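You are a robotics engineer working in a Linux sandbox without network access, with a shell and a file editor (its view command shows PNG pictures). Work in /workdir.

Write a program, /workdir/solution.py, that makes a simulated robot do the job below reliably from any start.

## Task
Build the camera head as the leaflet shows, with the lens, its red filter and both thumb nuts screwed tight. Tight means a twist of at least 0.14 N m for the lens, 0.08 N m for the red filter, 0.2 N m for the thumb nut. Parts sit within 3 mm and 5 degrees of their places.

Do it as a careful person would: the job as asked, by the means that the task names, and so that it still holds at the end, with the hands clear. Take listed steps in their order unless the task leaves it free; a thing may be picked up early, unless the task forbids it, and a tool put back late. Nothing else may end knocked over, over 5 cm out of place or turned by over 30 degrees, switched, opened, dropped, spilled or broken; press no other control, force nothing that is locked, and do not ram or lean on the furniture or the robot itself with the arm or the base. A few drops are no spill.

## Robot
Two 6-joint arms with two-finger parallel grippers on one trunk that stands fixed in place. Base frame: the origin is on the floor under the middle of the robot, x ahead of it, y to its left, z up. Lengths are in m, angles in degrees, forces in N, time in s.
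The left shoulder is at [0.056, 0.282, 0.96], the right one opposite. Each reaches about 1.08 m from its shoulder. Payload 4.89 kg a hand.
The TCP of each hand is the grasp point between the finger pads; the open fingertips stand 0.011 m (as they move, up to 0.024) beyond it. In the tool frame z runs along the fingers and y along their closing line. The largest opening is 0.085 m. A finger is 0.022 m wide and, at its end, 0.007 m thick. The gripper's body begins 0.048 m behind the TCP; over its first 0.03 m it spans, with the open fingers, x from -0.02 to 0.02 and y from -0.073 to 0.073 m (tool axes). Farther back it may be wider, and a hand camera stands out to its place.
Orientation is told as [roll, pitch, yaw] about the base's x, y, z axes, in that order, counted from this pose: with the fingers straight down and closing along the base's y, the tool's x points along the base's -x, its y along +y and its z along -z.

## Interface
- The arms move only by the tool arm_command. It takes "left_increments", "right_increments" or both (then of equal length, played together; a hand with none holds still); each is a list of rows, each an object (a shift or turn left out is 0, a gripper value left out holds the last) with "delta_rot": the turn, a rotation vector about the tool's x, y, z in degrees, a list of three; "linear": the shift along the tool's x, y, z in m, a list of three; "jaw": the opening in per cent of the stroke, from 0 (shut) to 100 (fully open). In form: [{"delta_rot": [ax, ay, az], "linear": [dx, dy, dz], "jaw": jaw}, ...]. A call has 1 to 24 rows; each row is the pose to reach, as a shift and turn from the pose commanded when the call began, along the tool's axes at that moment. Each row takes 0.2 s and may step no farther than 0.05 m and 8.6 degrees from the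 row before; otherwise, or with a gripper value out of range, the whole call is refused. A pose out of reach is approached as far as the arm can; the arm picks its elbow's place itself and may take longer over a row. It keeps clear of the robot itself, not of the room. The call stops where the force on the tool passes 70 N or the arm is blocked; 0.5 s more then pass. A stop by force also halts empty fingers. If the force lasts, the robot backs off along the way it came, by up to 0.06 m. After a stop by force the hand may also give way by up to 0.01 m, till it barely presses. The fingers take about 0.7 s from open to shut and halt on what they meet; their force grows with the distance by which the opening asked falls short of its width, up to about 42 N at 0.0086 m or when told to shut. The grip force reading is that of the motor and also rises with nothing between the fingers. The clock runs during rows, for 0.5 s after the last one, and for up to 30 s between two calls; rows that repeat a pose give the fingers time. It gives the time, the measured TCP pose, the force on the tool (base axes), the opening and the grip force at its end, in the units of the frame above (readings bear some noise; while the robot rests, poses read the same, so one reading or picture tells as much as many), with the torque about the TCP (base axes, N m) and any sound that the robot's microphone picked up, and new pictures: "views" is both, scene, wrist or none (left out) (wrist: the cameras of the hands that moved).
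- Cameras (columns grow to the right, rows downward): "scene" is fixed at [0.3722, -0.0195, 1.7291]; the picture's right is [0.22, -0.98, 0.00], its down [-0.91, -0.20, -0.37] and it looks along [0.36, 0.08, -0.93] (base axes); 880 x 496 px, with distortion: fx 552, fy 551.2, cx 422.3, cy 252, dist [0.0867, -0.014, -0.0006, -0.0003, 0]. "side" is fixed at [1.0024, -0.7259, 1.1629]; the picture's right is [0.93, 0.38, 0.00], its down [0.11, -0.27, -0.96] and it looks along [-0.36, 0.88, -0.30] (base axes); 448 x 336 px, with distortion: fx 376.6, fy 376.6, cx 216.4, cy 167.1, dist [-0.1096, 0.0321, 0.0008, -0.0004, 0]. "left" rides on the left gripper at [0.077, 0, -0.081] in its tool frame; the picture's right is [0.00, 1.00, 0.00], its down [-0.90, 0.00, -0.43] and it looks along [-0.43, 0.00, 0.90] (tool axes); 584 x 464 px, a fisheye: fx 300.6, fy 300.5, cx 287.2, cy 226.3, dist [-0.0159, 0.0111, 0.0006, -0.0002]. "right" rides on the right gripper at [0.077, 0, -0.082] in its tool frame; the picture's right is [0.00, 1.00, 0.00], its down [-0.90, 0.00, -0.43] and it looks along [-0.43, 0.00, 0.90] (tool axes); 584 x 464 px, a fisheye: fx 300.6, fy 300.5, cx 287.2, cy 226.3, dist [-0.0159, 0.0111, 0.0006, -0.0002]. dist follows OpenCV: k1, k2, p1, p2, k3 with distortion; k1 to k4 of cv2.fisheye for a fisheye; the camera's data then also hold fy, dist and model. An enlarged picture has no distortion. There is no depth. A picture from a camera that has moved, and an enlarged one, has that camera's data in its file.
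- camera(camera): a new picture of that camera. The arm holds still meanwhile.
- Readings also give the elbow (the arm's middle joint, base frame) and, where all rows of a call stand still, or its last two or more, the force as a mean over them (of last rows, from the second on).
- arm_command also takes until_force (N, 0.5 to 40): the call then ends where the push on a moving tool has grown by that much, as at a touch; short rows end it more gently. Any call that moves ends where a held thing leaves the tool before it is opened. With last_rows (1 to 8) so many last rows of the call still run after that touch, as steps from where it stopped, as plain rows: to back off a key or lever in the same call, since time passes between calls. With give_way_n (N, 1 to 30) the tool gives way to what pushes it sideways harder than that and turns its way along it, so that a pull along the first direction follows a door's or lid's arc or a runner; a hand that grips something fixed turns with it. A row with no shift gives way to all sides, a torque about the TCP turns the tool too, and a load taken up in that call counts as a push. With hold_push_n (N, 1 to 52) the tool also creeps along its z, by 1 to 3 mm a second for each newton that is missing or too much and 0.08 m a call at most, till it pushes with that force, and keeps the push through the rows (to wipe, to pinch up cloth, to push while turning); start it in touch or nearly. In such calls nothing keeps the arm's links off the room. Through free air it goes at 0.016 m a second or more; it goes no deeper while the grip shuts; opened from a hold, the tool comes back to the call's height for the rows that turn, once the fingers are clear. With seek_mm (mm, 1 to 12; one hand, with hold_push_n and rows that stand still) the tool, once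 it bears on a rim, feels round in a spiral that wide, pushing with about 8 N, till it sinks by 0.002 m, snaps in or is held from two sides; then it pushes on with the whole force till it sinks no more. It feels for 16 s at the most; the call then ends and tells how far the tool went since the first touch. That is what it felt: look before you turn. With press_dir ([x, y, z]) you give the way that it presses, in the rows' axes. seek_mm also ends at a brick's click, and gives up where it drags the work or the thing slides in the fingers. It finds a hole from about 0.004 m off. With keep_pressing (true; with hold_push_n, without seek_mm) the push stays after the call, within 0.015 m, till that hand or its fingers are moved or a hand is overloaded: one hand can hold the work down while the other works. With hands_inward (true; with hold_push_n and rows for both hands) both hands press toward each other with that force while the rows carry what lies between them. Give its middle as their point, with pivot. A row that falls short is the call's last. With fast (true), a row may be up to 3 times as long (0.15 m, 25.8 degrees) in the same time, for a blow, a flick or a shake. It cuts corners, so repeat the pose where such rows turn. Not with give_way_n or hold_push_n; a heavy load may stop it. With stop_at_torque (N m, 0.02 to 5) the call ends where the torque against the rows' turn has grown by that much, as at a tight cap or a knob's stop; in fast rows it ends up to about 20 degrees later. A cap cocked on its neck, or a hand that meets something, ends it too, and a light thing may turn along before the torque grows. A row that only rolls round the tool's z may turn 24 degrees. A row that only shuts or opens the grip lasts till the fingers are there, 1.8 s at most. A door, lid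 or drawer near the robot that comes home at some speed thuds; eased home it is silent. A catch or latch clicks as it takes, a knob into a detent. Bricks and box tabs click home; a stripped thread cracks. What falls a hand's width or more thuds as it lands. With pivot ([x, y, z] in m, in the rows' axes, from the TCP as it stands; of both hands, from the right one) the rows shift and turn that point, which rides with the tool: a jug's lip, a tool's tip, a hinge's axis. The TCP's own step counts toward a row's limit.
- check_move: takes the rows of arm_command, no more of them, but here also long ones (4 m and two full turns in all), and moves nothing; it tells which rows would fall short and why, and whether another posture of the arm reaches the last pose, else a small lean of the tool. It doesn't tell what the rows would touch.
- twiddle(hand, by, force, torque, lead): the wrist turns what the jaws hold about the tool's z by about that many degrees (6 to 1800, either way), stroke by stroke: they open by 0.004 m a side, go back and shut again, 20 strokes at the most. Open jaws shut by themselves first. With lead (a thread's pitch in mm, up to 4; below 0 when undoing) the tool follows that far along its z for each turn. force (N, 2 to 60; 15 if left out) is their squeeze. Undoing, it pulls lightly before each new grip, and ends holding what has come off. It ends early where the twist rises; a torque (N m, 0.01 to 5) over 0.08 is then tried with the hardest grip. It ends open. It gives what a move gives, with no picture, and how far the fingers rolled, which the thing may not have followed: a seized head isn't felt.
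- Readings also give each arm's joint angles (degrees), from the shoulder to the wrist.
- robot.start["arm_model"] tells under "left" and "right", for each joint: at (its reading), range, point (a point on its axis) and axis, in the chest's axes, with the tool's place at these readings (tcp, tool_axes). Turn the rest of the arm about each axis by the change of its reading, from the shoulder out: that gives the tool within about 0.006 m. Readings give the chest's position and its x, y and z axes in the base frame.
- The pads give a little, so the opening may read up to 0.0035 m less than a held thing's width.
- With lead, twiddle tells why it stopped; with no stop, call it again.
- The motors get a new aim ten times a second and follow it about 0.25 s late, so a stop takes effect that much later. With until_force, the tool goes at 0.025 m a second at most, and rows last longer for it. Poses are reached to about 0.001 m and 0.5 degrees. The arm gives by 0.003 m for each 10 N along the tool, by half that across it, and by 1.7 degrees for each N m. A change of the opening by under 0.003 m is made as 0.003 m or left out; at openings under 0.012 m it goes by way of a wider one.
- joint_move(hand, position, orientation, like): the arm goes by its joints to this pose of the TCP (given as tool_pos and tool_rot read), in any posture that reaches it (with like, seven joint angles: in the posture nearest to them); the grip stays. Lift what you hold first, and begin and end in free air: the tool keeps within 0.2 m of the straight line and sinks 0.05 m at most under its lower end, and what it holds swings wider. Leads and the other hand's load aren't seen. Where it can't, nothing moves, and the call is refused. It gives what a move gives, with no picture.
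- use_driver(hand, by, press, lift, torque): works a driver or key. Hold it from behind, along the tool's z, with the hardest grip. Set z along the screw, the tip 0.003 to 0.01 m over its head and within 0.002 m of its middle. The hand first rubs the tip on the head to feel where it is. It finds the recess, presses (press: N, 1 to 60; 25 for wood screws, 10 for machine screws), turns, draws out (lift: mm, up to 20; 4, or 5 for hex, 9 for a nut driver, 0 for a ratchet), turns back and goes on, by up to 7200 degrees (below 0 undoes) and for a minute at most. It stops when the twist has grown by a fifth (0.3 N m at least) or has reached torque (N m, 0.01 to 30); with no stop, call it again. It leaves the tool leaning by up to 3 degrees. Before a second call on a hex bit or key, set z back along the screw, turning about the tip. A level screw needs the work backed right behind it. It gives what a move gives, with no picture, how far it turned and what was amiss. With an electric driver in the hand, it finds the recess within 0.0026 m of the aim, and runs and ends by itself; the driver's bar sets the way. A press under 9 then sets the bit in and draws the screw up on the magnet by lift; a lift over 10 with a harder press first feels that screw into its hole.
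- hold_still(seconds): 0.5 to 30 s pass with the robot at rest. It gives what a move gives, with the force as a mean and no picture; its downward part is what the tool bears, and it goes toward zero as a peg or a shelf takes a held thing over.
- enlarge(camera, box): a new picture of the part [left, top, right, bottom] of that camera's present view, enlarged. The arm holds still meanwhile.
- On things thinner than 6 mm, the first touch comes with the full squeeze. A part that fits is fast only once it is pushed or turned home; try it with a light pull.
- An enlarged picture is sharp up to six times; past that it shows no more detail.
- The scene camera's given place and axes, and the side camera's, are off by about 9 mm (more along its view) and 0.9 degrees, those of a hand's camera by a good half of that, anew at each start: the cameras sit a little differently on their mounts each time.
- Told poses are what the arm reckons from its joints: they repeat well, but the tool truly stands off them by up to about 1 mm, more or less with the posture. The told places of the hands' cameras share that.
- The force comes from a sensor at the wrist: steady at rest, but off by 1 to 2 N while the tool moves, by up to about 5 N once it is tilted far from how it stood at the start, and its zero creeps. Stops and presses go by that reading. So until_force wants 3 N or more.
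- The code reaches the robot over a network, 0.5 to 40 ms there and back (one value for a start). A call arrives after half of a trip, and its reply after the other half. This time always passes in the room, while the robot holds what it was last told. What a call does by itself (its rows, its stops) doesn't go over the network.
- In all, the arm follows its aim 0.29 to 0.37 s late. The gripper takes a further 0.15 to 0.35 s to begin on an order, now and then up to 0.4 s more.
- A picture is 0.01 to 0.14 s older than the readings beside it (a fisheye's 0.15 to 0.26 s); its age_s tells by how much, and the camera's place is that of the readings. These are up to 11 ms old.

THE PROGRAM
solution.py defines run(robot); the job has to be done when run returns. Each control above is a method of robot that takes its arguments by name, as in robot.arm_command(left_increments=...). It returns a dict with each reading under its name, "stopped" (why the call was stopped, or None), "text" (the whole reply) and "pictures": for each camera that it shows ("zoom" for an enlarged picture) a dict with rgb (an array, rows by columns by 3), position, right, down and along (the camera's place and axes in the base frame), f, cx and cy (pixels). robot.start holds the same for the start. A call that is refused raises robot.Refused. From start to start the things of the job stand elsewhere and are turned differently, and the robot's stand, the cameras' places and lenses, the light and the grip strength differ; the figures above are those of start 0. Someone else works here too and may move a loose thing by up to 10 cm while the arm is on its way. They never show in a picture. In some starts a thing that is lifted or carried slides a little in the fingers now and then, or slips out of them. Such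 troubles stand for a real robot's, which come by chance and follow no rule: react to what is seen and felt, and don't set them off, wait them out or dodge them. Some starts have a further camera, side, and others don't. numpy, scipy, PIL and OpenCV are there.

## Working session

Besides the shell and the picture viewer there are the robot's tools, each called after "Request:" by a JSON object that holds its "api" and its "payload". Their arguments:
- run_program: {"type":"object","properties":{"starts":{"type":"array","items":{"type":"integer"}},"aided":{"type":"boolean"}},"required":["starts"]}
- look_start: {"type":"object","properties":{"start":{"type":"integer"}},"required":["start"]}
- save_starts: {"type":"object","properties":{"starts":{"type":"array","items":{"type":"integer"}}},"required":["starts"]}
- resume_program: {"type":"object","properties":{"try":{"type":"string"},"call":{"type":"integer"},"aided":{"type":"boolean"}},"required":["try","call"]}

Start 0 reads:
clock: 0.0
left_tool_pos: [0.6022, 0.2716, 1.0964]
left_tool_rot: [0.1, 0.0, 0.0]
left_wrist_force: [0.0, 0.0, 0.0]
left_moment: [0.0, 0.0, 0.0]
left_gripper_width: 0.0851
left_gripper_force: 0.0
left_joint angles: [1.6, 7.6, 0.0, 88.7, 96.3, 90.1, 1.5]
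left_elbow: [0.1162, 0.411, 1.3809]
right_tool_pos: [0.617, -0.1782, 1.0822]
right_tool_rot: [0.0, 0.0, 0.0]
right_wrist_force: [0.0, 0.0, 0.0]
right_moment: [0.0, 0.0, 0.0]
right_gripper_width: 0.0851
right_gripper_force: 0.1
right_joint angles: [10.7, 14.1, 0.0, 83.0, 97.0, 90.0, 10.7]
right_elbow: [0.16, -0.394, 1.372]
chest position: [-0.0, 0.0, 0.9599]
chest axes: [[1.0, 0.0, 0.0], [0.0, 1.0, 0.0], [0.0, 0.0, 1.0]]
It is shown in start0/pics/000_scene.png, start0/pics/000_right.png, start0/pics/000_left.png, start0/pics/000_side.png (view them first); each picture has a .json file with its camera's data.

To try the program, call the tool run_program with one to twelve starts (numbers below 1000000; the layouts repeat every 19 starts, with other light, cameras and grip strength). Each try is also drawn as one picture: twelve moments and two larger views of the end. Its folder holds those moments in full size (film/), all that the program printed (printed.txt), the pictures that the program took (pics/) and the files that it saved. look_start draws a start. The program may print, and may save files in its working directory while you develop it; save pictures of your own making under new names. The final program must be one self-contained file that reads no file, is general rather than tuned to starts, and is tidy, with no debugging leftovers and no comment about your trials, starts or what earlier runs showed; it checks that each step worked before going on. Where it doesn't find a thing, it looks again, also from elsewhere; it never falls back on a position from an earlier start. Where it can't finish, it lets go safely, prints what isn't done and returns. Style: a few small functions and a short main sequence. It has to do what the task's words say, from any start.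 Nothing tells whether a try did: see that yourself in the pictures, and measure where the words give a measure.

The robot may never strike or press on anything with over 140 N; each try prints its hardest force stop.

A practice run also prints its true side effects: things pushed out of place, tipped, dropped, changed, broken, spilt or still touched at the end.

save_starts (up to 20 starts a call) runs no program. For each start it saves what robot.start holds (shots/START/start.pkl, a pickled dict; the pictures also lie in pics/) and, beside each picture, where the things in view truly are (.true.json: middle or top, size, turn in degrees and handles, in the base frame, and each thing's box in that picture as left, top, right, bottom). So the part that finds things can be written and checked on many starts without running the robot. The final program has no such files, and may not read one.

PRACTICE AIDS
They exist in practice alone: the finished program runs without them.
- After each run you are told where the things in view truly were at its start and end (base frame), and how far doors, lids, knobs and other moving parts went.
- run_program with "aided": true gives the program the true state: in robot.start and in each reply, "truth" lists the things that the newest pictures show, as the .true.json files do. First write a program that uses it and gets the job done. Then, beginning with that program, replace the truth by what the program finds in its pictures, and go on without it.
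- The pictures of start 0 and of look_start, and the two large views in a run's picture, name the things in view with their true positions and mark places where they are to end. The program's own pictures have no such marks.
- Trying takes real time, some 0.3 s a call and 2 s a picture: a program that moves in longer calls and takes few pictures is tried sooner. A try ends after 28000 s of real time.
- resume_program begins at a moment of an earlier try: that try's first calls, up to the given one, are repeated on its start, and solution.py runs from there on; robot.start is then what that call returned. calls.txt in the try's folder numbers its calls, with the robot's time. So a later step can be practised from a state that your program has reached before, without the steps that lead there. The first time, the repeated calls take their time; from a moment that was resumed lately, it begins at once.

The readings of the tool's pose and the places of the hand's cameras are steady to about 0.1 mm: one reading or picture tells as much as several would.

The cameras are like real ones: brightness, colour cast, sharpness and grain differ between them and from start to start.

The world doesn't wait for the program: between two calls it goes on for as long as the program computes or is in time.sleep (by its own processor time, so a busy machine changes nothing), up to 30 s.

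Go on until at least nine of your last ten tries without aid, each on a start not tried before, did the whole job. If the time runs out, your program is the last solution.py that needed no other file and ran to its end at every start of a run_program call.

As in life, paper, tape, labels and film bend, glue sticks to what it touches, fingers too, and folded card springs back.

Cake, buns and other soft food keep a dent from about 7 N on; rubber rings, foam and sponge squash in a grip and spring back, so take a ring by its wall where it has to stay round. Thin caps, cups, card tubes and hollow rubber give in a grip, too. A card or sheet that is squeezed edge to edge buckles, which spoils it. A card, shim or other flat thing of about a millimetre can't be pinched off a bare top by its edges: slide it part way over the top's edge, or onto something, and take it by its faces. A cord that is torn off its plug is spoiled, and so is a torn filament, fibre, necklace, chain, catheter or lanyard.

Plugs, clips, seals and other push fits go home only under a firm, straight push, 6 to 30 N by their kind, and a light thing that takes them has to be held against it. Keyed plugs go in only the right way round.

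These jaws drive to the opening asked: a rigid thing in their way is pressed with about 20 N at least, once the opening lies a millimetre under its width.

```bash
cd /workdir; ls -laR . | head -60; cat start0/pics/*.json; nproc; free -g; python3 -V
```

```text
.:
total 16
drwxr-xr-x  4 agent agent 4096 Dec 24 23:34 .
drwxr-xr-x 22 root  root  4096 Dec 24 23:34 ..
drwxr-xr-x  2 agent agent 4096 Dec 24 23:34 pics
drwxr-xr-x  3 agent agent 4096 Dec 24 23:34 start0

./pics:
total 8
drwxr-xr-x 2 agent agent 4096 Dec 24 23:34 .
drwxr-xr-x 4 agent agent 4096 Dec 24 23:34 ..

./start0:
total 12
drwxr-xr-x 3 agent agent 4096 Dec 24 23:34 .
drwxr-xr-x 4 agent agent 4096 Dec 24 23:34 ..
drwxr-xr-x 2 agent agent 4096 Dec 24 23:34 pics

./start0/pics:
total 1604
drwxr-xr-x 2 agent agent   4096 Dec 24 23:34 .
drwxr-xr-x 3 agent agent   4096 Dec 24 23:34 ..
-rw-r--r-- 1 agent agent    270 Jan  1  1970 000_left.json
-rw-r--r-- 1 agent agent 345398 Jan  1  1970 000_left.png
-rw-r--r-- 1 agent agent    271 Jan  1  1970 000_right.json
-rw-r--r-- 1 agent agent 365041 Jan  1  1970 000_right.png
-rw-r--r-- 1 agent agent    276 Jan  1  1970 000_scene.json
-rw-r--r-- 1 agent agent 670633 Jan  1  1970 000_scene.png
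-rw-r--r-- 1 agent agent    276 Jan  1  1970 000_side.json
-rw-r--r-- 1 agent agent 225450 Jan  1  1970 000_side.png
{"position": [0.5254, 0.2715, 1.1776], "right": [0.0008, 1.0, 0.0006], "down": [0.9024, -0.001, 0.4309], "along": [0.4309, 0.0003, -0.9024], "f": 300.6, "cx": 287.2, "cy": 226.3, "fy": 300.5, "dist": [-0.0159, 0.0111, 0.0006, -0.0002], "model": "fisheye", "age_s": 0.24}{"position": [0.5403, -0.1789, 1.1637], "right": [0.0005, 1.0, -0.0008], "down": [0.9028, -0.0, 0.4301], "along": [0.4301, -0.001, -0.9028], "f": 300.6, "cx": 287.2, "cy": 226.3, "fy": 300.5, "dist": [-0.0159, 0.0111, 0.0006, -0.0002], "model": "fisheye", "age_s": 0.233}{"position": [0.3722, -0.0195, 1.7291], "right": [0.2196, -0.9756, 0.0], "down": [-0.906, -0.204, -0.3709], "along": [0.3618, 0.0815, -0.9287], "f": 552.0, "cx": 422.3, "cy": 252.0, "fy": 551.2, "dist": [0.0867, -0.014, -0.0006, -0.0003, 0], "model": "radial", "age_s": 0.118}{"position": [1.0024, -0.7259, 1.1629], "right": [0.926, 0.3775, 0.0], "down": [0.1116, -0.2738, -0.9553], "along": [-0.3606, 0.8846, -0.2956], "f": 376.6, "cx": 216.4, "cy": 167.1, "fy": 376.6, "dist": [-0.1096, 0.0321, 0.0008, -0.0004, 0], "model": "radial", "age_s": 0.093}2
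               total        used        free      shared  buff/cache   available
Mem:               3           0           3           0           0           3
Swap:              0           0           0
Python 3.13.15
```

View /workdir/start0/pics/000_scene.png

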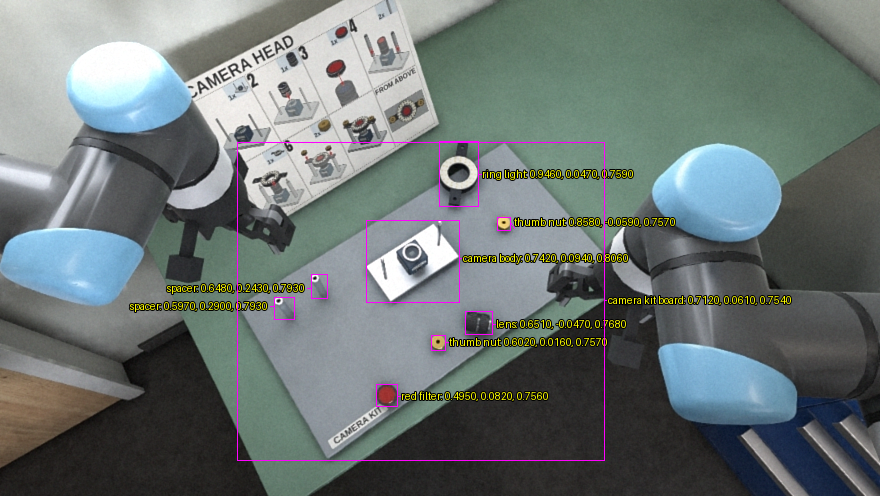

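View /workdir/start0/pics/000_right.png

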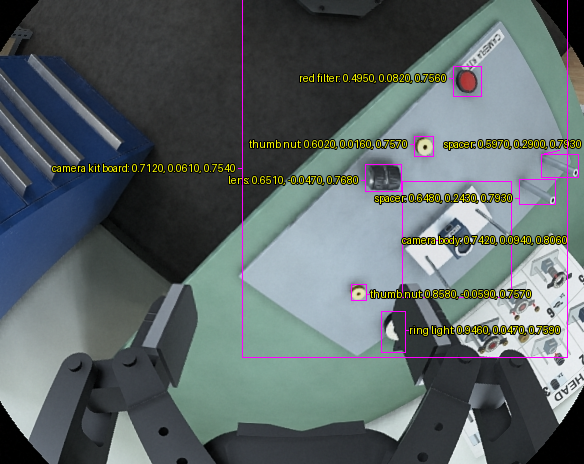

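View /workdir/start0/pics/000_left.png

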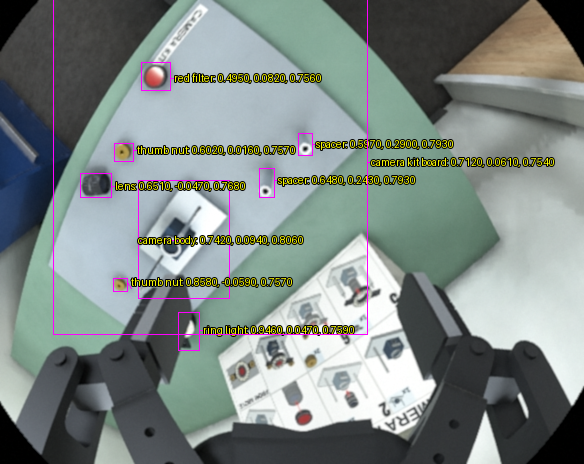

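View /workdir/start0/pics/000_side.png

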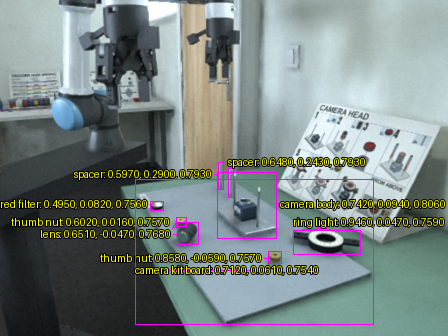

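Request:
{"api": "save_starts", "payload": {"starts": [0,1,2,3,4,5,6,7,8,9,10,11,12,13,14,15,16,17,18]}}

```text
shots/0: start.pkl, pics/000_scene.true.json, pics/000_right.true.json, pics/000_left.true.json, pics/000_side.true.json
shots/1: start.pkl, pics/000_scene.true.json, pics/000_right.true.json, pics/000_left.true.json, pics/000_side.true.json
shots/2: start.pkl, pics/000_scene.true.json, pics/000_right.true.json, pics/000_left.true.json, pics/000_side.true.json
shots/3: start.pkl, pics/000_scene.true.json, pics/000_right.true.json, pics/000_left.true.json, pics/000_side.true.json
shots/4: start.pkl, pics/000_scene.true.json, pics/000_right.true.json, pics/000_left.true.json, pics/000_side.true.json
shots/5: start.pkl, pics/000_scene.true.json, pics/000_right.true.json, pics/000_left.true.json, pics/000_side.true.json
shots/6: start.pkl, pics/000_scene.true.json, pics/000_right.true.json, pics/000_left.true.json, pics/000_side.true.json
shots/7: start.pkl, pics/000_scene.true.json, pics/000_right.true.json, pics/000_left.true.json, pics/000_side.true.json
shots/8: start.pkl, pics/000_scene.true.json, pics/000_right.true.json, pics/000_left.true.json, pics/000_side.true.json
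shots/9: start.pkl, pics/000_scene.true.json, pics/000_right.true.json, pics/000_left.true.json, pics/000_side.true.json
shots/10: start.pkl, pics/000_scene.true.json, pics/000_right.true.json, pics/000_left.true.json, pics/000_side.true.json
shots/11: start.pkl, pics/000_scene.true.json, pics/000_right.true.json, pics/000_left.true.json, pics/000_side.true.json
shots/12: start.pkl, pics/000_scene.true.json, pics/000_right.true.json, pics/000_left.true.json, pics/000_side.true.json
shots/13: start.pkl, pics/000_scene.true.json, pics/000_right.true.json, pics/000_left.true.json, pics/000_side.true.json
shots/14: start.pkl, pics/000_scene.true.json, pics/000_right.true.json, pics/000_left.true.json, pics/000_side.true.json
shots/15: start.pkl, pics/000_scene.true.json, pics/000_right.true.json, pics/000_left.true.json, pics/000_side.true.json
shots/16: start.pkl, pics/000_scene.true.json, pics/000_right.true.json, pics/000_left.true.json, pics/000_side.true.json
shots/17: start.pkl, pics/000_scene.true.json, pics/000_right.true.json, pics/000_left.true.json, pics/000_side.true.json
shots/18: start.pkl, pics/000_scene.true.json, pics/000_right.true.json, pics/000_left.true.json, pics/000_side.true.json
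```

```bash
cd /workdir; ls -R shots | head -40; cat shots/0/pics/*scene*.true.json; python3 -c "
import pickle
d=pickle.load(open('shots/0/start.pkl','rb'))
for k,v in d.items():
    if k=='pictures':
        for c,p in v.items(): print(c,{a:(b if a!='rgb' else b.shape) for a,b in p.items()})
    else: print(k,v)
"; pip list 2>/dev/null
```

```text
shots:
0
1
10
11
12
13
14
15
16
17
18
2
3
4
5
6
7
8
9

shots/0:
pics
start.pkl

shots/0/pics:
000_left.json
000_left.png
000_left.true.json
000_right.json
000_right.png
000_right.true.json
000_scene.json
000_scene.png
000_scene.true.json
000_side.json
000_side.png
000_side.true.json

shots/1:
{"time_s": 0.0, "things": [{"name": "camera body", "centre": [0.742, 0.094, 0.806], "size": [0.156, 0.084, 0.113], "yaw": -43.0, "tilt": 0, "foot_top_z": [0.75, 0.863], "box": [366, 220, 459, 302]}, {"name": "ring light", "centre": [0.946, 0.047, 0.759], "size": [0.144, 0.078, 0.018], "yaw": 4.0, "tilt": 0, "foot_top_z": [0.75, 0.768], "box": [439, 141, 478, 206]}, {"name": "spacer", "centre": [0.648, 0.243, 0.793], "size": [0.014, 0.014, 0.086], "yaw": -43.0, "tilt": 0, "foot_top_z": [0.75, 0.836], "box": [311, 274, 327, 298]}, {"name": "spacer", "centre": [0.597, 0.29, 0.793], "size": [0.014, 0.014, 0.086], "yaw": -43.0, "tilt": 0, "foot_top_z": [0.75, 0.836], "box": [274, 297, 294, 319]}, {"name": "lens", "centre": [0.651, -0.047, 0.768], "size": [0.035, 0.035, 0.044], "yaw": -87.0, "tilt": 90, "foot_top_z": [0.75, 0.785], "box": [465, 311, 492, 334]}, {"name": "red filter", "centre": [0.495, 0.082, 0.756], "size": [0.036, 0.036, 0.012], "yaw": -88.0, "tilt": 0, "foot_top_z": [0.75, 0.762], "box": [376, 384, 397, 406]}, {"name": "thumb nut", "centre": [0.602, 0.016, 0.757], "size": [0.025, 0.025, 0.015], "yaw": 64.0, "tilt": 0, "foot_top_z":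 [0.75, 0.765], "box": [431, 335, 445, 350]}, {"name": "thumb nut", "centre": [0.858, -0.059, 0.757], "size": [0.025, 0.025, 0.015], "yaw": -167.0, "tilt": 0, "foot_top_z": [0.75, 0.765], "box": [497, 217, 510, 230]}, {"name": "camera kit board", "centre": [0.712, 0.061, 0.754], "size": [0.62, 0.32, 0.028], "yaw": -43.0, "tilt": 0, "foot_top_z": [0.74, 0.768], "box": [237, 142, 604, 460]}]}stopped None
text clock: 0.0
left_tool_pos: [0.6022, 0.2716, 1.0964]
left_tool_rot: [0.1, 0.0, 0.0]
left_wrist_force: [0.0, 0.0, 0.0]
left_moment: [0.0, 0.0, 0.0]
left_gripper_width: 0.0851
left_gripper_force: 0.0
left_joint angles: [1.6, 7.6, 0.0, 88.7, 96.3, 90.1, 1.5]
left_elbow: [0.1162, 0.411, 1.3809]
right_tool_pos: [0.617, -0.1782, 1.0822]
right_tool_rot: [0.0, 0.0, 0.0]
right_wrist_force: [0.0, 0.0, 0.0]
right_moment: [0.0, 0.0, 0.0]
right_gripper_width: 0.0851
right_gripper_force: 0.1
right_joint angles: [10.7, 14.1, 0.0, 83.0, 97.0, 90.0, 10.7]
right_elbow: [0.16, -0.394, 1.372]
chest position: [-0.0, 0.0, 0.9599]
chest axes: [[1.0, 0.0, 0.0], [0.0, 1.0, 0.0], [0.0, 0.0, 1.0]]
clock 0.0
left_tool_pos [0.6022, 0.2716, 1.0964]
left_tool_rot [0.1, 0.0, 0.0]
left_wrist_force [0.0, 0.0, 0.0]
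left_moment [0.0, 0.0, 0.0]
left_gripper_width 0.0851
left_gripper_force 0.0
left_joint angles [1.6, 7.6, 0.0, 88.7, 96.3, 90.1, 1.5]
left_elbow [0.1162, 0.411, 1.3809]
right_tool_pos [0.617, -0.1782, 1.0822]
right_tool_rot [0.0, 0.0, 0.0]
right_wrist_force [0.0, 0.0, 0.0]
right_moment [0.0, 0.0, 0.0]
right_gripper_width 0.0851
right_gripper_force 0.1
right_joint angles [10.7, 14.1, 0.0, 83.0, 97.0, 90.0, 10.7]
right_elbow [0.16, -0.394, 1.372]
chest position [-0.0, 0.0, 0.9599]
chest axes [[1.0, 0.0, 0.0], [0.0, 1.0, 0.0], [0.0, 0.0, 1.0]]
scene {'position': array([ 0.3722, -0.0195,  1.7291]), 'right': array([ 0.2196, -0.9756,  0.    ]), 'down': array([-0.906 , -0.204 , -0.3709]), 'along': array([ 0.3618,  0.0815, -0.9287]), 'f': 552.0, 'cx': 422.3, 'cy': 252.0, 'fy': 551.2, 'dist': array([ 0.0867, -0.014 , -0.0006, -0.0003,  0.    ]), 'model': 'radial', 'age_s': 0.118, 'rgb': (496, 880, 3)}
right {'position': array([ 0.5403, -0.1789,  1.1637]), 'right': array([ 5.e-04,  1.e+00, -8.e-04]), 'down': array([ 0.9028, -0.    ,  0.4301]), 'along': array([ 0.4301, -0.001 , -0.9028]), 'f': 300.6, 'cx': 287.2, 'cy': 226.3, 'fy': 300.5, 'dist': array([-0.0159,  0.0111,  0.0006, -0.0002]), 'model': 'fisheye', 'age_s': 0.233, 'rgb': (464, 584, 3)}
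left {'position': array([0.5254, 0.2715, 1.1776]), 'right': array([8.e-04, 1.e+00, 6.e-04]), 'down': array([ 0.9024, -0.001 ,  0.4309]), 'along': array([ 4.309e-01,  3.000e-04, -9.024e-01]), 'f': 300.6, 'cx': 287.2, 'cy': 226.3, 'fy': 300.5, 'dist': array([-0.0159,  0.0111,  0.0006, -0.0002]), 'model': 'fisheye', 'age_s': 0.24, 'rgb': (464, 584, 3)}
side {'position': array([ 1.0024, -0.7259,  1.1629]), 'right': array([0.926 , 0.3775, 0.    ]), 'down': array([ 0.1116, -0.2738, -0.9553]), 'along': array([-0.3606,  0.8846, -0.2956]), 'f': 376.6, 'cx': 216.4, 'cy': 167.1, 'fy': 376.6, 'dist': array([-0.1096,  0.0321,  0.0008, -0.0004,  0.    ]), 'model': 'radial', 'age_s': 0.093, 'rgb': (336, 448, 3)}
arm_model {'left': {'at': [1.56, 7.59, 0.0, 88.71, 96.33, 90.06, 1.53], 'range': [[-170.0, 170.0], [-95.0, 112.0], [0.0, 0.0], [2.0, 164.0], [-66.0, 273.0], [-170.0, 170.0], [-175.0, 175.0]], 'point': [[0.06, 0.42, 0.0], [0.0563, 0.282, 0.0], [0.0563, 0.282, 0.0], [0.1159, 0.4115, 0.4213], [0.5054, 0.4009, 0.3783], [0.502, 0.2739, 0.3783], [0.602, 0.2713, 0.2783]], 'axis': [[0.0, 0.0, -1.0], [0.0272, 0.9996, 0.0], [0.0, 0.0, 0.0], [0.0272, 0.9996, 0.0], [-0.0272, -0.9996, 0.0], [0.9996, -0.0272, 0.0006], [-0.0006, -0.001, 1.0]], 'slides': [False, False, False, False, False, False, False], 'tcp': [0.6021, 0.2715, 0.1363], 'tool_axes': [[-1.0, 0.0004, -0.0006], [0.0004, 1.0, 0.001], [0.0006, 0.001, -1.0]]}, 'right': {'at': [10.74, 14.06, 0.0, 83.0, 97.04, 90.03, 10.73], 'range': [[-170.0, 170.0], [-95.0, 112.0], [0.0, 0.0], [2.0, 164.0], [-66.0, 273.0], [-170.0, 170.0], [-175.0, 175.0]], 'point': [[0.06, -0.42, 0.0], [0.0343, -0.2844, 0.0], [0.0343, -0.2844, 0.0], [0.1601, -0.3939, 0.4123], [0.5423, -0.3214, 0.3641], [0.5187, -0.1966, 0.3641], [0.6169, -0.1781, 0.2641]], 'axis':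 [[0.0, 0.0, 1.0], [-0.1863, 0.9825, 0.0], [0.0, 0.0, 0.0], [-0.1863, 0.9825, 0.0], [0.1863, -0.9825, 0.0], [-0.9825, -0.1863, 0.0003], [-0.0002, -0.0006, -1.0]], 'slides': [False, False, False, False, False, False, False], 'tcp': [0.6169, -0.1782, 0.1221], 'tool_axes': [[-1.0, -0.0001, 0.0002], [-0.0001, 1.0, -0.0006], [-0.0002, -0.0006, -1.0]]}}
```

```bash
cd /workdir; python3 -c "
import json,glob,pickle,numpy as np
for s in range(19):
    d=pickle.load(open(f'shots/{s}/start.pkl','rb'))
    print('--',s,d['left_tool_pos'],d['left_tool_rot'],d['right_tool_pos'],d['right_tool_rot'],d['chest position'],{k:(p['rgb'].shape,round(p['f']),p['model']) for k,p in d['pictures'].items()}, d['pictures']['scene']['position'])
    t=json.load(open(f'shots/{s}/pics/000_scene.true.json'))
    for x in t['things']: print('   ',x['name'],x['centre'],x['size'],x['yaw'],x['tilt'],x['foot_top_z'])
"; python3 -c "import cv2,scipy,numpy;print(cv2.__version__,scipy.__version__,numpy.__version__)"; python3 -c "import matplotlib" ; python3 -c "import torch"; which gcc g++
```

```text
-- 0 [0.6022, 0.2716, 1.0964] [0.1, 0.0, 0.0] [0.617, -0.1782, 1.0822] [0.0, 0.0, 0.0] [-0.0, 0.0, 0.9599] {'scene': ((496, 880, 3), 552, 'radial'), 'right': ((464, 584, 3), 301, 'fisheye'), 'left': ((464, 584, 3), 301, 'fisheye'), 'side': ((336, 448, 3), 377, 'radial')} [ 0.3722 -0.0195  1.7291]
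    camera body [0.742, 0.094, 0.806] [0.156, 0.084, 0.113] -43.0 0 [0.75, 0.863]
    ring light [0.946, 0.047, 0.759] [0.144, 0.078, 0.018] 4.0 0 [0.75, 0.768]
    spacer [0.648, 0.243, 0.793] [0.014, 0.014, 0.086] -43.0 0 [0.75, 0.836]
    spacer [0.597, 0.29, 0.793] [0.014, 0.014, 0.086] -43.0 0 [0.75, 0.836]
    lens [0.651, -0.047, 0.768] [0.035, 0.035, 0.044] -87.0 90 [0.75, 0.785]
    red filter [0.495, 0.082, 0.756] [0.036, 0.036, 0.012] -88.0 0 [0.75, 0.762]
    thumb nut [0.602, 0.016, 0.757] [0.025, 0.025, 0.015] 64.0 0 [0.75, 0.765]
    thumb nut [0.858, -0.059, 0.757] [0.025, 0.025, 0.015] -167.0 0 [0.75, 0.765]
    camera kit board [0.712, 0.061, 0.754] [0.62, 0.32, 0.028] -43.0 0 [0.74, 0.768]
-- 1 [0.6435, 0.2691, 1.0389] [0.0, 0.1, 0.0] [0.5722, -0.2366, 1.0584] [-0.1, -0.1, 0.0] [-0.0001, 0.0, 0.96] {'scene': ((496, 880, 3), 619, 'radial'), 'right': ((464, 584, 3), 301, 'fisheye'), 'left': ((464, 584, 3), 301, 'fisheye'), 'side': ((336, 448, 3), 398, 'radial')} [ 0.2809 -0.0561  1.7455]
    camera body [0.481, -0.034, 0.806] [0.156, 0.084, 0.113] -91.0 0 [0.75, 0.863]
    ring light [0.609, -0.024, 0.757] [0.144, 0.078, 0.018] -91.0 12 [0.74, 0.773]
    spacer [0.529, 0.136, 0.793] [0.014, 0.014, 0.086] -91.0 0 [0.75, 0.836]
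    spacer [0.53, 0.206, 0.793] [0.014, 0.014, 0.086] -91.0 0 [0.75, 0.836]
    lens [0.431, 0.153, 0.768] [0.035, 0.035, 0.044] 147.0 90 [0.75, 0.785]
    red filter [0.363, 0.18, 0.756] [0.036, 0.036, 0.012] -5.0 0 [0.75, 0.762]
    thumb nut [0.518, -0.151, 0.757] [0.025, 0.025, 0.015] -143.0 0 [0.75, 0.765]
    thumb nut [0.363, -0.351, 0.752] [0.025, 0.025, 0.015] 161.0 50 [0.735, 0.769]
    leaflet [0.793, -0.018, 0.873] [0.42, 0.193, 0.265] -96.0 0 [0.74, 1.005]
    camera kit board [0.436, -0.033, 0.754] [0.62, 0.32, 0.028] -91.0 0 [0.74, 0.768]
-- 2 [0.5893, 0.2125, 1.0406] [0.0, 0.0, 0.1] [0.5376, -0.1587, 1.0982] [0.0, -0.1, 0.0] [-0.0001, 0.0001, 0.9601] {'scene': ((496, 880, 3), 595, 'radial'), 'right': ((464, 584, 3), 301, 'fisheye'), 'left': ((464, 584, 3), 301, 'fisheye'), 'side': ((336, 448, 3), 410, 'radial')} [ 0.5843 -0.0866  1.7226]
    camera body [0.801, -0.051, 0.806] [0.156, 0.084, 0.113] -43.0 0 [0.75, 0.863]
    ring light [0.775, -0.235, 0.759] [0.144, 0.078, 0.018] 139.0 0 [0.75, 0.768]
    spacer [0.708, 0.098, 0.793] [0.014, 0.014, 0.086] -43.0 0 [0.75, 0.836]
    spacer [0.657, 0.146, 0.793] [0.014, 0.014, 0.086] -43.0 0 [0.75, 0.836]
    lens [0.655, 0.073, 0.768] [0.035, 0.035, 0.044] 157.0 90 [0.75, 0.785]
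    red filter [0.583, -0.06, 0.756] [0.036, 0.036, 0.012] 149.0 0 [0.75, 0.762]
    thumb nut [0.883, 0.0, 0.757] [0.025, 0.025, 0.015] -168.0 0 [0.75, 0.765]
    thumb nut [1.043, -0.186, 0.757] [0.025, 0.025, 0.015] 94.0 0 [0.75, 0.765]
    camera kit board [0.77, -0.084, 0.754] [0.62, 0.32, 0.028] -43.0 0 [0.74, 0.768]
    leaflet [0.987, 0.183, 0.873] [0.42, 0.193, 0.265] -58.0 0 [0.74, 1.005]
-- 3 [0.6224, 0.1671, 1.0798] [0.0, -0.1, 0.0] [0.6192, -0.451, 1.0315] [0.1, 0.0, 0.0] [0.0, -0.0002, 0.96] {'scene': ((496, 880, 3), 587, 'radial'), 'right': ((464, 584, 3), 301, 'fisheye'), 'left': ((464, 584, 3), 301, 'fisheye'), 'side': ((336, 448, 3), 369, 'radial')} [ 0.7008 -0.3779  1.7246]
    camera body [0.741, -0.115, 0.806] [0.156, 0.084, 0.113] -45.0 0 [0.75, 0.863]
    ring light [0.629, -0.249, 0.759] [0.144, 0.078, 0.018] 95.0 0 [0.75, 0.768]
    spacer [0.652, 0.036, 0.793] [0.014, 0.014, 0.086] -45.0 0 [0.75, 0.836]
    spacer [0.602, 0.085, 0.793] [0.014, 0.014, 0.086] -45.0 0 [0.75, 0.836]
    lens [0.834, -0.194, 0.768] [0.035, 0.035, 0.044] 134.0 90 [0.75, 0.785]
    red filter [0.739, 0.058, 0.753] [0.036, 0.036, 0.012] -147.0 33 [0.736, 0.769]
    thumb nut [0.968, -0.287, 0.757] [0.025, 0.025, 0.015] -137.0 0 [0.75, 0.765]
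    thumb nut [0.798, -0.31, 0.757] [0.025, 0.025, 0.015] 105.0 0 [0.75, 0.765]
    camera kit board [0.71, -0.147, 0.754] [0.62, 0.32, 0.028] -45.0 0 [0.74, 0.768]
-- 4 [0.6275, 0.2351, 1.0788] [0.0, 0.1, 0.0] [0.5229, -0.2034, 1.0881] [0.0, 0.1, 0.0] [-0.0001, -0.0001, 0.9601] {'scene': ((496, 880, 3), 635, 'radial'), 'right': ((464, 584, 3), 301, 'fisheye'), 'left': ((464, 584, 3), 301, 'fisheye'), 'side': ((336, 448, 3), 354, 'radial')} [ 0.5357 -0.0652  1.7788]
    camera body [0.723, 0.024, 0.806] [0.156, 0.084, 0.113] -45.0 0 [0.75, 0.863]
    ring light [0.88, 0.052, 0.756] [0.144, 0.078, 0.018] 158.0 11 [0.735, 0.777]
    spacer [0.634, 0.176, 0.793] [0.014, 0.014, 0.086] -45.0 0 [0.75, 0.836]
    spacer [0.584, 0.225, 0.793] [0.014, 0.014, 0.086] -45.0 0 [0.75, 0.836]
    lens [0.634, -0.153, 0.768] [0.035, 0.035, 0.044] -128.0 90 [0.75, 0.785]
    red filter [0.726, 0.174, 0.756] [0.036, 0.036, 0.012] 83.0 0 [0.75, 0.762]
    thumb nut [0.832, -0.303, 0.757] [0.025, 0.025, 0.015] 88.0 0 [0.75, 0.765]
    thumb nut [0.715, -0.244, 0.757] [0.025, 0.025, 0.015] -130.0 0 [0.75, 0.765]
    camera kit board [0.691, -0.008, 0.754] [0.62, 0.32, 0.028] -45.0 0 [0.74, 0.768]
    leaflet [0.964, 0.237, 0.873] [0.42, 0.193, 0.265] -43.0 0 [0.74, 1.005]
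-- 5 [0.5799, 0.2189, 1.015] [0.0, 0.0, 0.0] [0.5374, -0.1587, 1.0823] [0.0, 0.0, 0.1] [-0.0, -0.0, 0.9599] {'scene': ((496, 880, 3), 665, 'radial'), 'right': ((464, 584, 3), 301, 'fisheye'), 'left': ((464, 584, 3), 301, 'fisheye'), 'side': ((336, 448, 3), 410, 'radial')} [ 0.6963 -0.2971  1.6795]
    camera body [0.751, -0.032, 0.806] [0.156, 0.084, 0.113] -53.0 0 [0.75, 0.863]
    ring light [0.915, -0.143, 0.759] [0.144, 0.078, 0.018] -127.0 0 [0.75, 0.768]
    spacer [0.684, 0.131, 0.793] [0.014, 0.014, 0.086] -53.0 0 [0.75, 0.836]
    spacer [0.642, 0.187, 0.793] [0.014, 0.014, 0.086] -53.0 0 [0.75, 0.836]
    lens [0.73, 0.093, 0.768] [0.035, 0.035, 0.044] -138.0 90 [0.75, 0.785]
    red filter [0.647, 0.11, 0.756] [0.036, 0.036, 0.012] -133.0 0 [0.75, 0.762]
    thumb nut [0.651, 0.047, 0.757] [0.025, 0.025, 0.015] 129.0 0 [0.75, 0.765]
    thumb nut [0.753, -0.174, 0.757] [0.025, 0.025, 0.015] 18.0 0 [0.75, 0.765]
    camera kit board [0.715, -0.059, 0.754] [0.62, 0.32, 0.028] -53.0 0 [0.74, 0.768]
    leaflet [0.94, 0.191, 0.873] [0.42, 0.193, 0.265] -39.0 0 [0.74, 1.005]
-- 6 [0.5602, -0.0233, 1.0781] [0.0, 0.0, 0.1] [0.4627, -0.6293, 1.0912] [-0.1, 0.0, 0.1] [0.0, 0.0, 0.9599] {'scene': ((496, 880, 3), 665, 'radial'), 'right': ((464, 584, 3), 301, 'fisheye'), 'left': ((464, 584, 3), 301, 'fisheye'), 'side': ((336, 448, 3), 410, 'radial')} [ 0.2858 -0.0604  1.7391]
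    camera body [0.494, -0.381, 0.806] [0.156, 0.084, 0.113] -89.0 0 [0.75, 0.863]
    ring light [0.55, -0.615, 0.759] [0.144, 0.078, 0.018] 69.0 0 [0.75, 0.768]
    spacer [0.537, -0.21, 0.793] [0.014, 0.014, 0.086] -89.0 0 [0.75, 0.836]
    spacer [0.536, -0.14, 0.793] [0.014, 0.014, 0.086] -89.0 0 [0.75, 0.836]
    lens [0.336, -0.483, 0.768] [0.035, 0.035, 0.044] -109.0 90 [0.75, 0.785]
    red filter [0.504, -0.06, 0.751] [0.036, 0.036, 0.012] -39.0 26 [0.735, 0.768]
    thumb nut [0.333, -0.298, 0.757] [0.025, 0.025, 0.015] 74.0 0 [0.75, 0.765]
    thumb nut [0.323, -0.683, 0.757] [0.025, 0.025, 0.015] 126.0 0 [0.75, 0.765]
    camera kit board [0.449, -0.382, 0.754] [0.62, 0.32, 0.028] -89.0 0 [0.74, 0.768]
-- 7 [0.5017, 0.2497, 1.093] [0.0, 0.0, 0.0] [0.576, -0.2429, 1.0031] [0.0, 0.0, 0.0] [-0.0, -0.0001, 0.96] {'scene': ((496, 880, 3), 665, 'radial'), 'right': ((464, 584, 3), 301, 'fisheye'), 'left': ((464, 584, 3), 301, 'fisheye'), 'side': ((336, 448, 3), 390, 'radial')} [ 0.137  -0.0997  2.0441]
    camera body [0.721, -0.023, 0.806] [0.156, 0.084, 0.113] -48.0 0 [0.75, 0.863]
    ring light [0.89, -0.136, 0.759] [0.144, 0.078, 0.018] 77.0 0 [0.75, 0.768]
    spacer [0.642, 0.134, 0.793] [0.014, 0.014, 0.086] -48.0 0 [0.75, 0.836]
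    spacer [0.595, 0.186, 0.793] [0.014, 0.014, 0.086] -48.0 0 [0.75, 0.836]
    lens [0.505, -0.001, 0.768] [0.035, 0.035, 0.044] -158.0 90 [0.75, 0.785]
    red filter [0.76, 0.087, 0.756] [0.036, 0.036, 0.012] 8.0 0 [0.75, 0.762]
    thumb nut [0.611, -0.191, 0.757] [0.025, 0.025, 0.015] -119.0 0 [0.75, 0.765]
    thumb nut [0.738, -0.218, 0.757] [0.025, 0.025, 0.015] 177.0 0 [0.75, 0.765]
    camera kit board [0.687, -0.053, 0.754] [0.62, 0.32, 0.028] -48.0 0 [0.74, 0.768]
-- 8 [0.5284, 0.1867, 1.0701] [0.0, 0.0, 0.0] [0.6615, -0.3669, 1.0763] [0.0, 0.0, 0.0] [-0.0001, -0.0, 0.96] {'scene': ((496, 880, 3), 665, 'radial'), 'right': ((464, 584, 3), 301, 'fisheye'), 'left': ((464, 584, 3), 301, 'fisheye'), 'side': ((336, 448, 3), 379, 'radial')} [ 0.5088 -0.285   1.7696]
    camera body [0.659, -0.024, 0.806] [0.156, 0.084, 0.113] -42.0 0 [0.75, 0.863]
    ring light [0.785, -0.205, 0.759] [0.144, 0.078, 0.018] 143.0 0 [0.75, 0.768]
    spacer [0.563, 0.123, 0.793] [0.014, 0.014, 0.086] -42.0 0 [0.75, 0.836]
    spacer [0.511, 0.17, 0.793] [0.014, 0.014, 0.086] -42.0 0 [0.75, 0.836]
    lens [0.671, 0.238, 0.758] [0.035, 0.035, 0.044] -164.0 90 [0.734, 0.781]
    red filter [0.366, 0.073, 0.756] [0.036, 0.036, 0.012] -55.0 0 [0.75, 0.762]
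    thumb nut [0.783, -0.337, 0.757] [0.025, 0.025, 0.015] -79.0 0 [0.75, 0.765]
    thumb nut [0.524, -0.13, 0.757] [0.025, 0.025, 0.015] 160.0 0 [0.75, 0.765]
    camera kit board [0.628, -0.058, 0.754] [0.62, 0.32, 0.028] -42.0 0 [0.74, 0.768]
    leaflet [0.901, 0.145, 0.873] [0.42, 0.193, 0.265] -47.0 0 [0.74, 1.005]
-- 9 [0.6629, 0.3855, 1.0274] [0.0, 0.0, 0.0] [0.6144, -0.1705, 1.0281] [0.0, -0.1, 0.0] [0.0001, 0.0001, 0.9601] {'scene': ((496, 880, 3), 507, 'radial'), 'right': ((464, 584, 3), 301, 'fisheye'), 'left': ((464, 584, 3), 301, 'fisheye'), 'side': ((336, 448, 3), 374, 'radial')} [0.6826 0.054  1.8095]
    camera body [0.724, 0.052, 0.806] [0.156, 0.084, 0.113] -47.0 0 [0.75, 0.863]
    ring light [0.913, -0.091, 0.759] [0.144, 0.078, 0.018] 5.0 0 [0.75, 0.768]
    spacer [0.641, 0.207, 0.793] [0.014, 0.014, 0.086] -47.0 0 [0.75, 0.836]
    spacer [0.594, 0.258, 0.793] [0.014, 0.014, 0.086] -47.0 0 [0.75, 0.836]
    lens [0.552, 0.335, 0.764] [0.035, 0.035, 0.044] 140.0 108 [0.74, 0.788]
    red filter [0.567, 0.084, 0.756] [0.036, 0.036, 0.012] -47.0 0 [0.75, 0.762]
    thumb nut [0.515, -0.021, 0.757] [0.025, 0.025, 0.015] 107.0 0 [0.75, 0.765]
    thumb nut [0.822, -0.279, 0.757] [0.025, 0.025, 0.015] 36.0 0 [0.75, 0.765]
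    leaflet [0.835, 0.29, 0.873] [0.42, 0.193, 0.265] -45.0 0 [0.74, 1.005]
    camera kit board [0.691, 0.021, 0.754] [0.62, 0.32, 0.028] -47.0 0 [0.74, 0.768]
-- 10 [0.6451, 0.3463, 1.0633] [0.0, 0.0, 0.0] [0.6743, -0.1492, 1.0058] [0.0, 0.0, 0.0] [0.0001, 0.0001, 0.9598] {'scene': ((496, 880, 3), 626, 'radial'), 'right': ((464, 584, 3), 301, 'fisheye'), 'left': ((464, 584, 3), 301, 'fisheye'), 'side': ((336, 448, 3), 398, 'radial')} [0.4087 0.0164 1.7404]
    camera body [0.653, 0.068, 0.806] [0.156, 0.084, 0.113] -53.0 0 [0.75, 0.863]
    ring light [0.849, -0.143, 0.759] [0.144, 0.078, 0.018] 19.0 0 [0.75, 0.768]
    spacer [0.587, 0.231, 0.793] [0.014, 0.014, 0.086] -53.0 0 [0.75, 0.836]
    spacer [0.544, 0.286, 0.793] [0.014, 0.014, 0.086] -53.0 0 [0.75, 0.836]
    lens [0.658, -0.125, 0.768] [0.035, 0.035, 0.044] 168.0 90 [0.75, 0.785]
    red filter [0.456, 0.08, 0.756] [0.036, 0.036, 0.012] -29.0 0 [0.75, 0.762]
    thumb nut [0.811, 0.038, 0.757] [0.025, 0.025, 0.015] 155.0 0 [0.75, 0.765]
    thumb nut [0.742, -0.238, 0.757] [0.025, 0.025, 0.015] -69.0 0 [0.75, 0.765]
    camera kit board [0.618, 0.041, 0.754] [0.62, 0.32, 0.028] -53.0 0 [0.74, 0.768]
    leaflet [0.916, 0.245, 0.873] [0.42, 0.193, 0.265] -47.0 0 [0.74, 1.005]
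-- 11 [0.6899, 0.2812, 1.0064] [0.0, 0.1, 0.0] [0.6331, -0.2651, 1.0608] [0.0, 0.0, 0.0] [-0.0002, -0.0, 0.9599] {'scene': ((496, 880, 3), 446, 'radial'), 'right': ((464, 584, 3), 301, 'fisheye'), 'left': ((464, 584, 3), 301, 'fisheye'), 'side': ((336, 448, 3), 389, 'radial')} [ 0.4164 -0.0751  1.7621]
    camera body [0.654, -0.027, 0.806] [0.156, 0.084, 0.113] -43.0 0 [0.75, 0.863]
    ring light [0.791, -0.32, 0.759] [0.144, 0.078, 0.018] -102.0 0 [0.75, 0.768]
    spacer [0.561, 0.123, 0.793] [0.014, 0.014, 0.086] -43.0 0 [0.75, 0.836]
    spacer [0.51, 0.171, 0.793] [0.014, 0.014, 0.086] -43.0 0 [0.75, 0.836]
    lens [0.699, 0.085, 0.768] [0.035, 0.035, 0.044] 52.0 90 [0.75, 0.785]
    red filter [0.577, 0.076, 0.756] [0.036, 0.036, 0.012] -129.0 0 [0.75, 0.762]
    thumb nut [0.505, -0.099, 0.757] [0.025, 0.025, 0.015] 50.0 0 [0.75, 0.765]
    thumb nut [0.593, -0.24, 0.757] [0.025, 0.025, 0.015] 98.0 0 [0.75, 0.765]
    leaflet [0.95, 0.093, 0.873] [0.42, 0.193, 0.265] -49.0 0 [0.74, 1.005]
    camera kit board [0.623, -0.059, 0.754] [0.62, 0.32, 0.028] -43.0 0 [0.74, 0.768]
-- 12 [0.5498, 0.2792, 1.0085] [0.0, 0.0, 0.0] [0.644, -0.3502, 1.0871] [0.0, 0.0, 0.0] [0.0, 0.0, 0.9599] {'scene': ((496, 880, 3), 543, 'radial'), 'right': ((464, 584, 3), 301, 'fisheye'), 'left': ((464, 584, 3), 301, 'fisheye'), 'side': ((336, 448, 3), 368, 'radial')} [ 0.4009 -0.1462  1.7261]
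    camera body [0.71, -0.02, 0.806] [0.156, 0.084, 0.113] -45.0 0 [0.75, 0.863]
    ring light [0.817, -0.326, 0.759] [0.144, 0.078, 0.018] -131.0 0 [0.75, 0.768]
    spacer [0.62, 0.132, 0.793] [0.014, 0.014, 0.086] -45.0 0 [0.75, 0.836]
    spacer [0.57, 0.181, 0.793] [0.014, 0.014, 0.086] -45.0 0 [0.75, 0.836]
    lens [0.522, -0.005, 0.768] [0.035, 0.035, 0.044] -16.0 90 [0.75, 0.785]
    red filter [0.596, -0.154, 0.756] [0.036, 0.036, 0.012] -38.0 0 [0.75, 0.762]
    thumb nut [0.76, -0.168, 0.757] [0.025, 0.025, 0.015] 90.0 0 [0.75, 0.765]
    thumb nut [0.724, -0.21, 0.757] [0.025, 0.025, 0.015] -9.0 0 [0.75, 0.765]
    leaflet [0.851, 0.242, 0.873] [0.42, 0.193, 0.265] -43.0 0 [0.74, 1.005]
    camera kit board [0.679, -0.052, 0.754] [0.62, 0.32, 0.028] -45.0 0 [0.74, 0.768]
-- 13 [0.4871, 0.277, 1.0006] [0.1, -0.1, 0.1] [0.5312, -0.1799, 1.0827] [-0.1, 0.0, 0.0] [-0.0001, 0.0001, 0.96] {'scene': ((496, 880, 3), 459, 'radial'), 'right': ((464, 584, 3), 301, 'fisheye'), 'left': ((464, 584, 3), 301, 'fisheye'), 'side': ((336, 448, 3), 379, 'radial')} [ 0.4396 -0.0822  1.7516]
    camera body [0.642, 0.051, 0.806] [0.156, 0.084, 0.113] -47.0 0 [0.75, 0.863]
    ring light [0.636, -0.147, 0.759] [0.144, 0.078, 0.018] 23.0 0 [0.75, 0.768]
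    spacer [0.56, 0.207, 0.793] [0.014, 0.014, 0.086] -47.0 0 [0.75, 0.836]
    spacer [0.512, 0.258, 0.793] [0.014, 0.014, 0.086] -47.0 0 [0.75, 0.836]
    lens [0.385, 0.036, 0.768] [0.035, 0.035, 0.044] -81.0 90 [0.75, 0.785]
    red filter [0.501, -0.032, 0.756] [0.036, 0.036, 0.012] 99.0 0 [0.75, 0.762]
    thumb nut [0.7, 0.098, 0.757] [0.025, 0.025, 0.015] 115.0 0 [0.75, 0.765]
    thumb nut [0.549, -0.068, 0.757] [0.025, 0.025, 0.015] 102.0 0 [0.75, 0.765]
    leaflet [0.811, 0.298, 0.873] [0.42, 0.193, 0.265] -39.0 0 [0.74, 1.005]
    camera kit board [0.609, 0.021, 0.754] [0.62, 0.32, 0.028] -47.0 0 [0.74, 0.768]
-- 14 [0.6777, 0.3694, 1.0885] [0.0, -0.1, 0.0] [0.5484, -0.117, 1.1025] [0.1, 0.0, 0.0] [-0.0, -0.0, 0.96] {'scene': ((496, 880, 3), 515, 'radial'), 'right': ((464, 584, 3), 301, 'fisheye'), 'left': ((464, 584, 3), 301, 'fisheye'), 'side': ((336, 448, 3), 374, 'radial')} [ 0.7162 -0.0854  1.7866]
    camera body [0.772, 0.061, 0.806] [0.156, 0.084, 0.113] -49.0 0 [0.75, 0.863]
    ring light [0.992, -0.007, 0.758] [0.144, 0.078, 0.018] -151.0 14 [0.73, 0.786]
    spacer [0.694, 0.218, 0.793] [0.014, 0.014, 0.086] -49.0 0 [0.75, 0.836]
    spacer [0.647, 0.271, 0.793] [0.014, 0.014, 0.086] -49.0 0 [0.75, 0.836]
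    lens [0.567, 0.18, 0.768] [0.035, 0.035, 0.044] 161.0 90 [0.75, 0.785]
    red filter [0.529, 0.038, 0.756] [0.036, 0.036, 0.012] 95.0 0 [0.75, 0.762]
    thumb nut [0.776, -0.121, 0.757] [0.025, 0.025, 0.015] -179.0 0 [0.75, 0.765]
    thumb nut [0.692, -0.092, 0.757] [0.025, 0.025, 0.015] 146.0 0 [0.75, 0.765]
    leaflet [0.927, 0.353, 0.873] [0.42, 0.193, 0.265] -51.0 0 [0.74, 1.005]
    camera kit board [0.738, 0.031, 0.754] [0.62, 0.32, 0.028] -49.0 0 [0.74, 0.768]
-- 15 [0.6554, 0.2654, 1.0623] [0.0, 0.0, 0.0] [0.6058, -0.3467, 1.0152] [0.0, 0.0, 0.0] [0.0, 0.0001, 0.9598] {'scene': ((496, 880, 3), 480, 'radial'), 'right': ((464, 584, 3), 301, 'fisheye'), 'left': ((464, 584, 3), 301, 'fisheye'), 'side': ((336, 448, 3), 350, 'radial')} [ 0.3222 -0.04    1.7504]
    camera body [0.645, -0.008, 0.806] [0.156, 0.084, 0.113] -42.0 0 [0.75, 0.863]
    ring light [0.887, -0.1, 0.759] [0.144, 0.078, 0.018] 148.0 0 [0.75, 0.768]
    spacer [0.55, 0.139, 0.793] [0.014, 0.014, 0.086] -42.0 0 [0.75, 0.836]
    spacer [0.498, 0.186, 0.793] [0.014, 0.014, 0.086] -42.0 0 [0.75, 0.836]
    lens [0.519, -0.153, 0.768] [0.035, 0.035, 0.044] 119.0 90 [0.75, 0.785]
    red filter [0.576, 0.092, 0.756] [0.036, 0.036, 0.012] -6.0 0 [0.75, 0.762]
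    thumb nut [0.464, -0.114, 0.757] [0.025, 0.025, 0.015] 78.0 0 [0.75, 0.765]
    thumb nut [0.775, -0.322, 0.757] [0.025, 0.025, 0.015] -146.0 0 [0.75, 0.765]
    leaflet [0.951, 0.139, 0.873] [0.42, 0.193, 0.265] -48.0 0 [0.74, 1.005]
    camera kit board [0.615, -0.042, 0.754] [0.62, 0.32, 0.028] -42.0 0 [0.74, 0.768]
-- 16 [0.5323, 0.1751, 1.0678] [0.0, 0.0, 0.0] [0.6518, -0.4562, 1.0711] [-0.1, 0.1, 0.0] [0.0, -0.0, 0.9602] {'scene': ((496, 880, 3), 614, 'radial'), 'right': ((464, 584, 3), 301, 'fisheye'), 'left': ((464, 584, 3), 301, 'fisheye'), 'side': ((336, 448, 3), 374, 'radial')} [ 0.4199 -0.1737  1.7958]
    camera body [0.741, -0.048, 0.806] [0.156, 0.084, 0.113] -43.0 0 [0.75, 0.863]
    ring light [0.988, -0.199, 0.759] [0.144, 0.078, 0.018] 2.0 0 [0.75, 0.768]
    spacer [0.647, 0.101, 0.793] [0.014, 0.014, 0.086] -43.0 0 [0.75, 0.836]
    spacer [0.595, 0.148, 0.793] [0.014, 0.014, 0.086] -43.0 0 [0.75, 0.836]
    lens [0.625, -0.202, 0.768] [0.035, 0.035, 0.044] 164.0 90 [0.75, 0.785]
    red filter [0.605, 0.204, 0.756] [0.036, 0.036, 0.012] 143.0 0 [0.75, 0.762]
    thumb nut [0.715, -0.267, 0.757] [0.025, 0.025, 0.015] -115.0 0 [0.75, 0.765]
    thumb nut [0.888, -0.117, 0.757] [0.025, 0.025, 0.015] -86.0 0 [0.75, 0.765]
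    camera kit board [0.711, -0.081, 0.754] [0.62, 0.32, 0.028] -43.0 0 [0.74, 0.768]
-- 17 [0.6389, 0.2709, 1.0079] [0.1, 0.0, 0.0] [0.5372, -0.1602, 1.0801] [0.0, 0.0, 0.1] [-0.0, 0.0001, 0.9601] {'scene': ((496, 880, 3), 665, 'radial'), 'right': ((464, 584, 3), 301, 'fisheye'), 'left': ((464, 584, 3), 301, 'fisheye'), 'side': ((336, 448, 3), 348, 'radial')} [ 0.589  -0.2247  1.7671]
    camera body [0.673, 0.011, 0.806] [0.156, 0.084, 0.113] -48.0 0 [0.75, 0.863]
    ring light [0.85, -0.075, 0.759] [0.144, 0.078, 0.018] -30.0 0 [0.75, 0.768]
    spacer [0.593, 0.167, 0.793] [0.014, 0.014, 0.086] -48.0 0 [0.75, 0.836]
    spacer [0.546, 0.219, 0.793] [0.014, 0.014, 0.086] -48.0 0 [0.75, 0.836]
    lens [0.543, 0.061, 0.768] [0.035, 0.035, 0.044] 167.0 90 [0.75, 0.785]
    red filter [0.5, 0.265, 0.756] [0.036, 0.036, 0.012] -165.0 0 [0.75, 0.762]
    thumb nut [0.64, -0.212, 0.757] [0.025, 0.025, 0.015] 173.0 0 [0.75, 0.765]
    thumb nut [0.795, -0.253, 0.757] [0.025, 0.025, 0.015] -88.0 0 [0.75, 0.765]
    leaflet [0.906, 0.185, 0.873] [0.42, 0.193, 0.265] -43.0 0 [0.74, 1.005]
    camera kit board [0.64, -0.02, 0.754] [0.62, 0.32, 0.028] -48.0 0 [0.74, 0.768]
-- 18 [0.6399, 0.2992, 1.0595] [0.0, 0.0, 0.0] [0.6065, -0.2625, 1.108] [0.0, 0.0, 0.0] [0.0001, -0.0001, 0.96] {'scene': ((496, 880, 3), 480, 'radial'), 'right': ((464, 584, 3), 301, 'fisheye'), 'left': ((464, 584, 3), 301, 'fisheye'), 'side': ((336, 448, 3), 344, 'radial')} [ 0.6006 -0.1082  1.7866]
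    camera body [0.778, 0.052, 0.806] [0.156, 0.084, 0.113] -43.0 0 [0.75, 0.863]
    ring light [0.909, -0.156, 0.759] [0.144, 0.078, 0.018] -23.0 0 [0.75, 0.768]
    spacer [0.683, 0.2, 0.793] [0.014, 0.014, 0.086] -43.0 0 [0.75, 0.836]
    spacer [0.632, 0.248, 0.793] [0.014, 0.014, 0.086] -43.0 0 [0.75, 0.836]
    lens [0.571, 0.02, 0.768] [0.035, 0.035, 0.044] 1.0 90 [0.75, 0.785]
    red filter [0.475, 0.129, 0.756] [0.036, 0.036, 0.012] 18.0 0 [0.75, 0.762]
    thumb nut [0.744, -0.172, 0.757] [0.025, 0.025, 0.015] 167.0 0 [0.75, 0.765]
    thumb nut [0.628, -0.013, 0.757] [0.025, 0.025, 0.015] -160.0 0 [0.75, 0.765]
    leaflet [0.952, 0.286, 0.873] [0.42, 0.193, 0.265] -57.0 0 [0.74, 1.005]
    camera kit board [0.747, 0.019, 0.754] [0.62, 0.32, 0.028] -43.0 0 [0.74, 0.768]
4.12.0 1.16.1 2.3.5Traceback (most recent call last):
  File "<string>", line 1, in <module>
    import matplotlib
ModuleNotFoundError: No module named 'matplotlib'
Traceback (most recent call last):
  File "<string>", line 1, in <module>
    import torch
ModuleNotFoundError: No module named 'torch'
which: no gcc in (/usr/local/sbin:/usr/local/bin:/usr/sbin:/usr/bin:/sbin:/bin)
which: no g++ in (/usr/local/sbin:/usr/local/bin:/usr/sbin:/usr/bin:/sbin:/bin)
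```

```bash
cd /workdir; mkdir -p dev; python3 -c "
import cv2,numpy as np
for k,(a,b) in enumerate([(1,7),(7,13),(13,19)]):
    ims=[]
    for s in range(a,b):
        im=cv2.imread(f'shots/{s}/pics/000_scene.png')
        c=np.zeros((500,880,3),np.uint8); h,w=im.shape[:2]
        sc=min(880/w,500/h); im=cv2.resize(im,None,fx=sc,fy=sc); c[:im.shape[0],:im.shape[1]]=im
        cv2.putText(c,str(s),(5,25),0,1,(0,0,255),2); ims.append(c)
    cv2.imwrite(f'dev/m{k}.png',np.vstack([np.hstack(ims[i:i+2]) for i in range(0,6,2)]))
"
```

```text
(no output)
```

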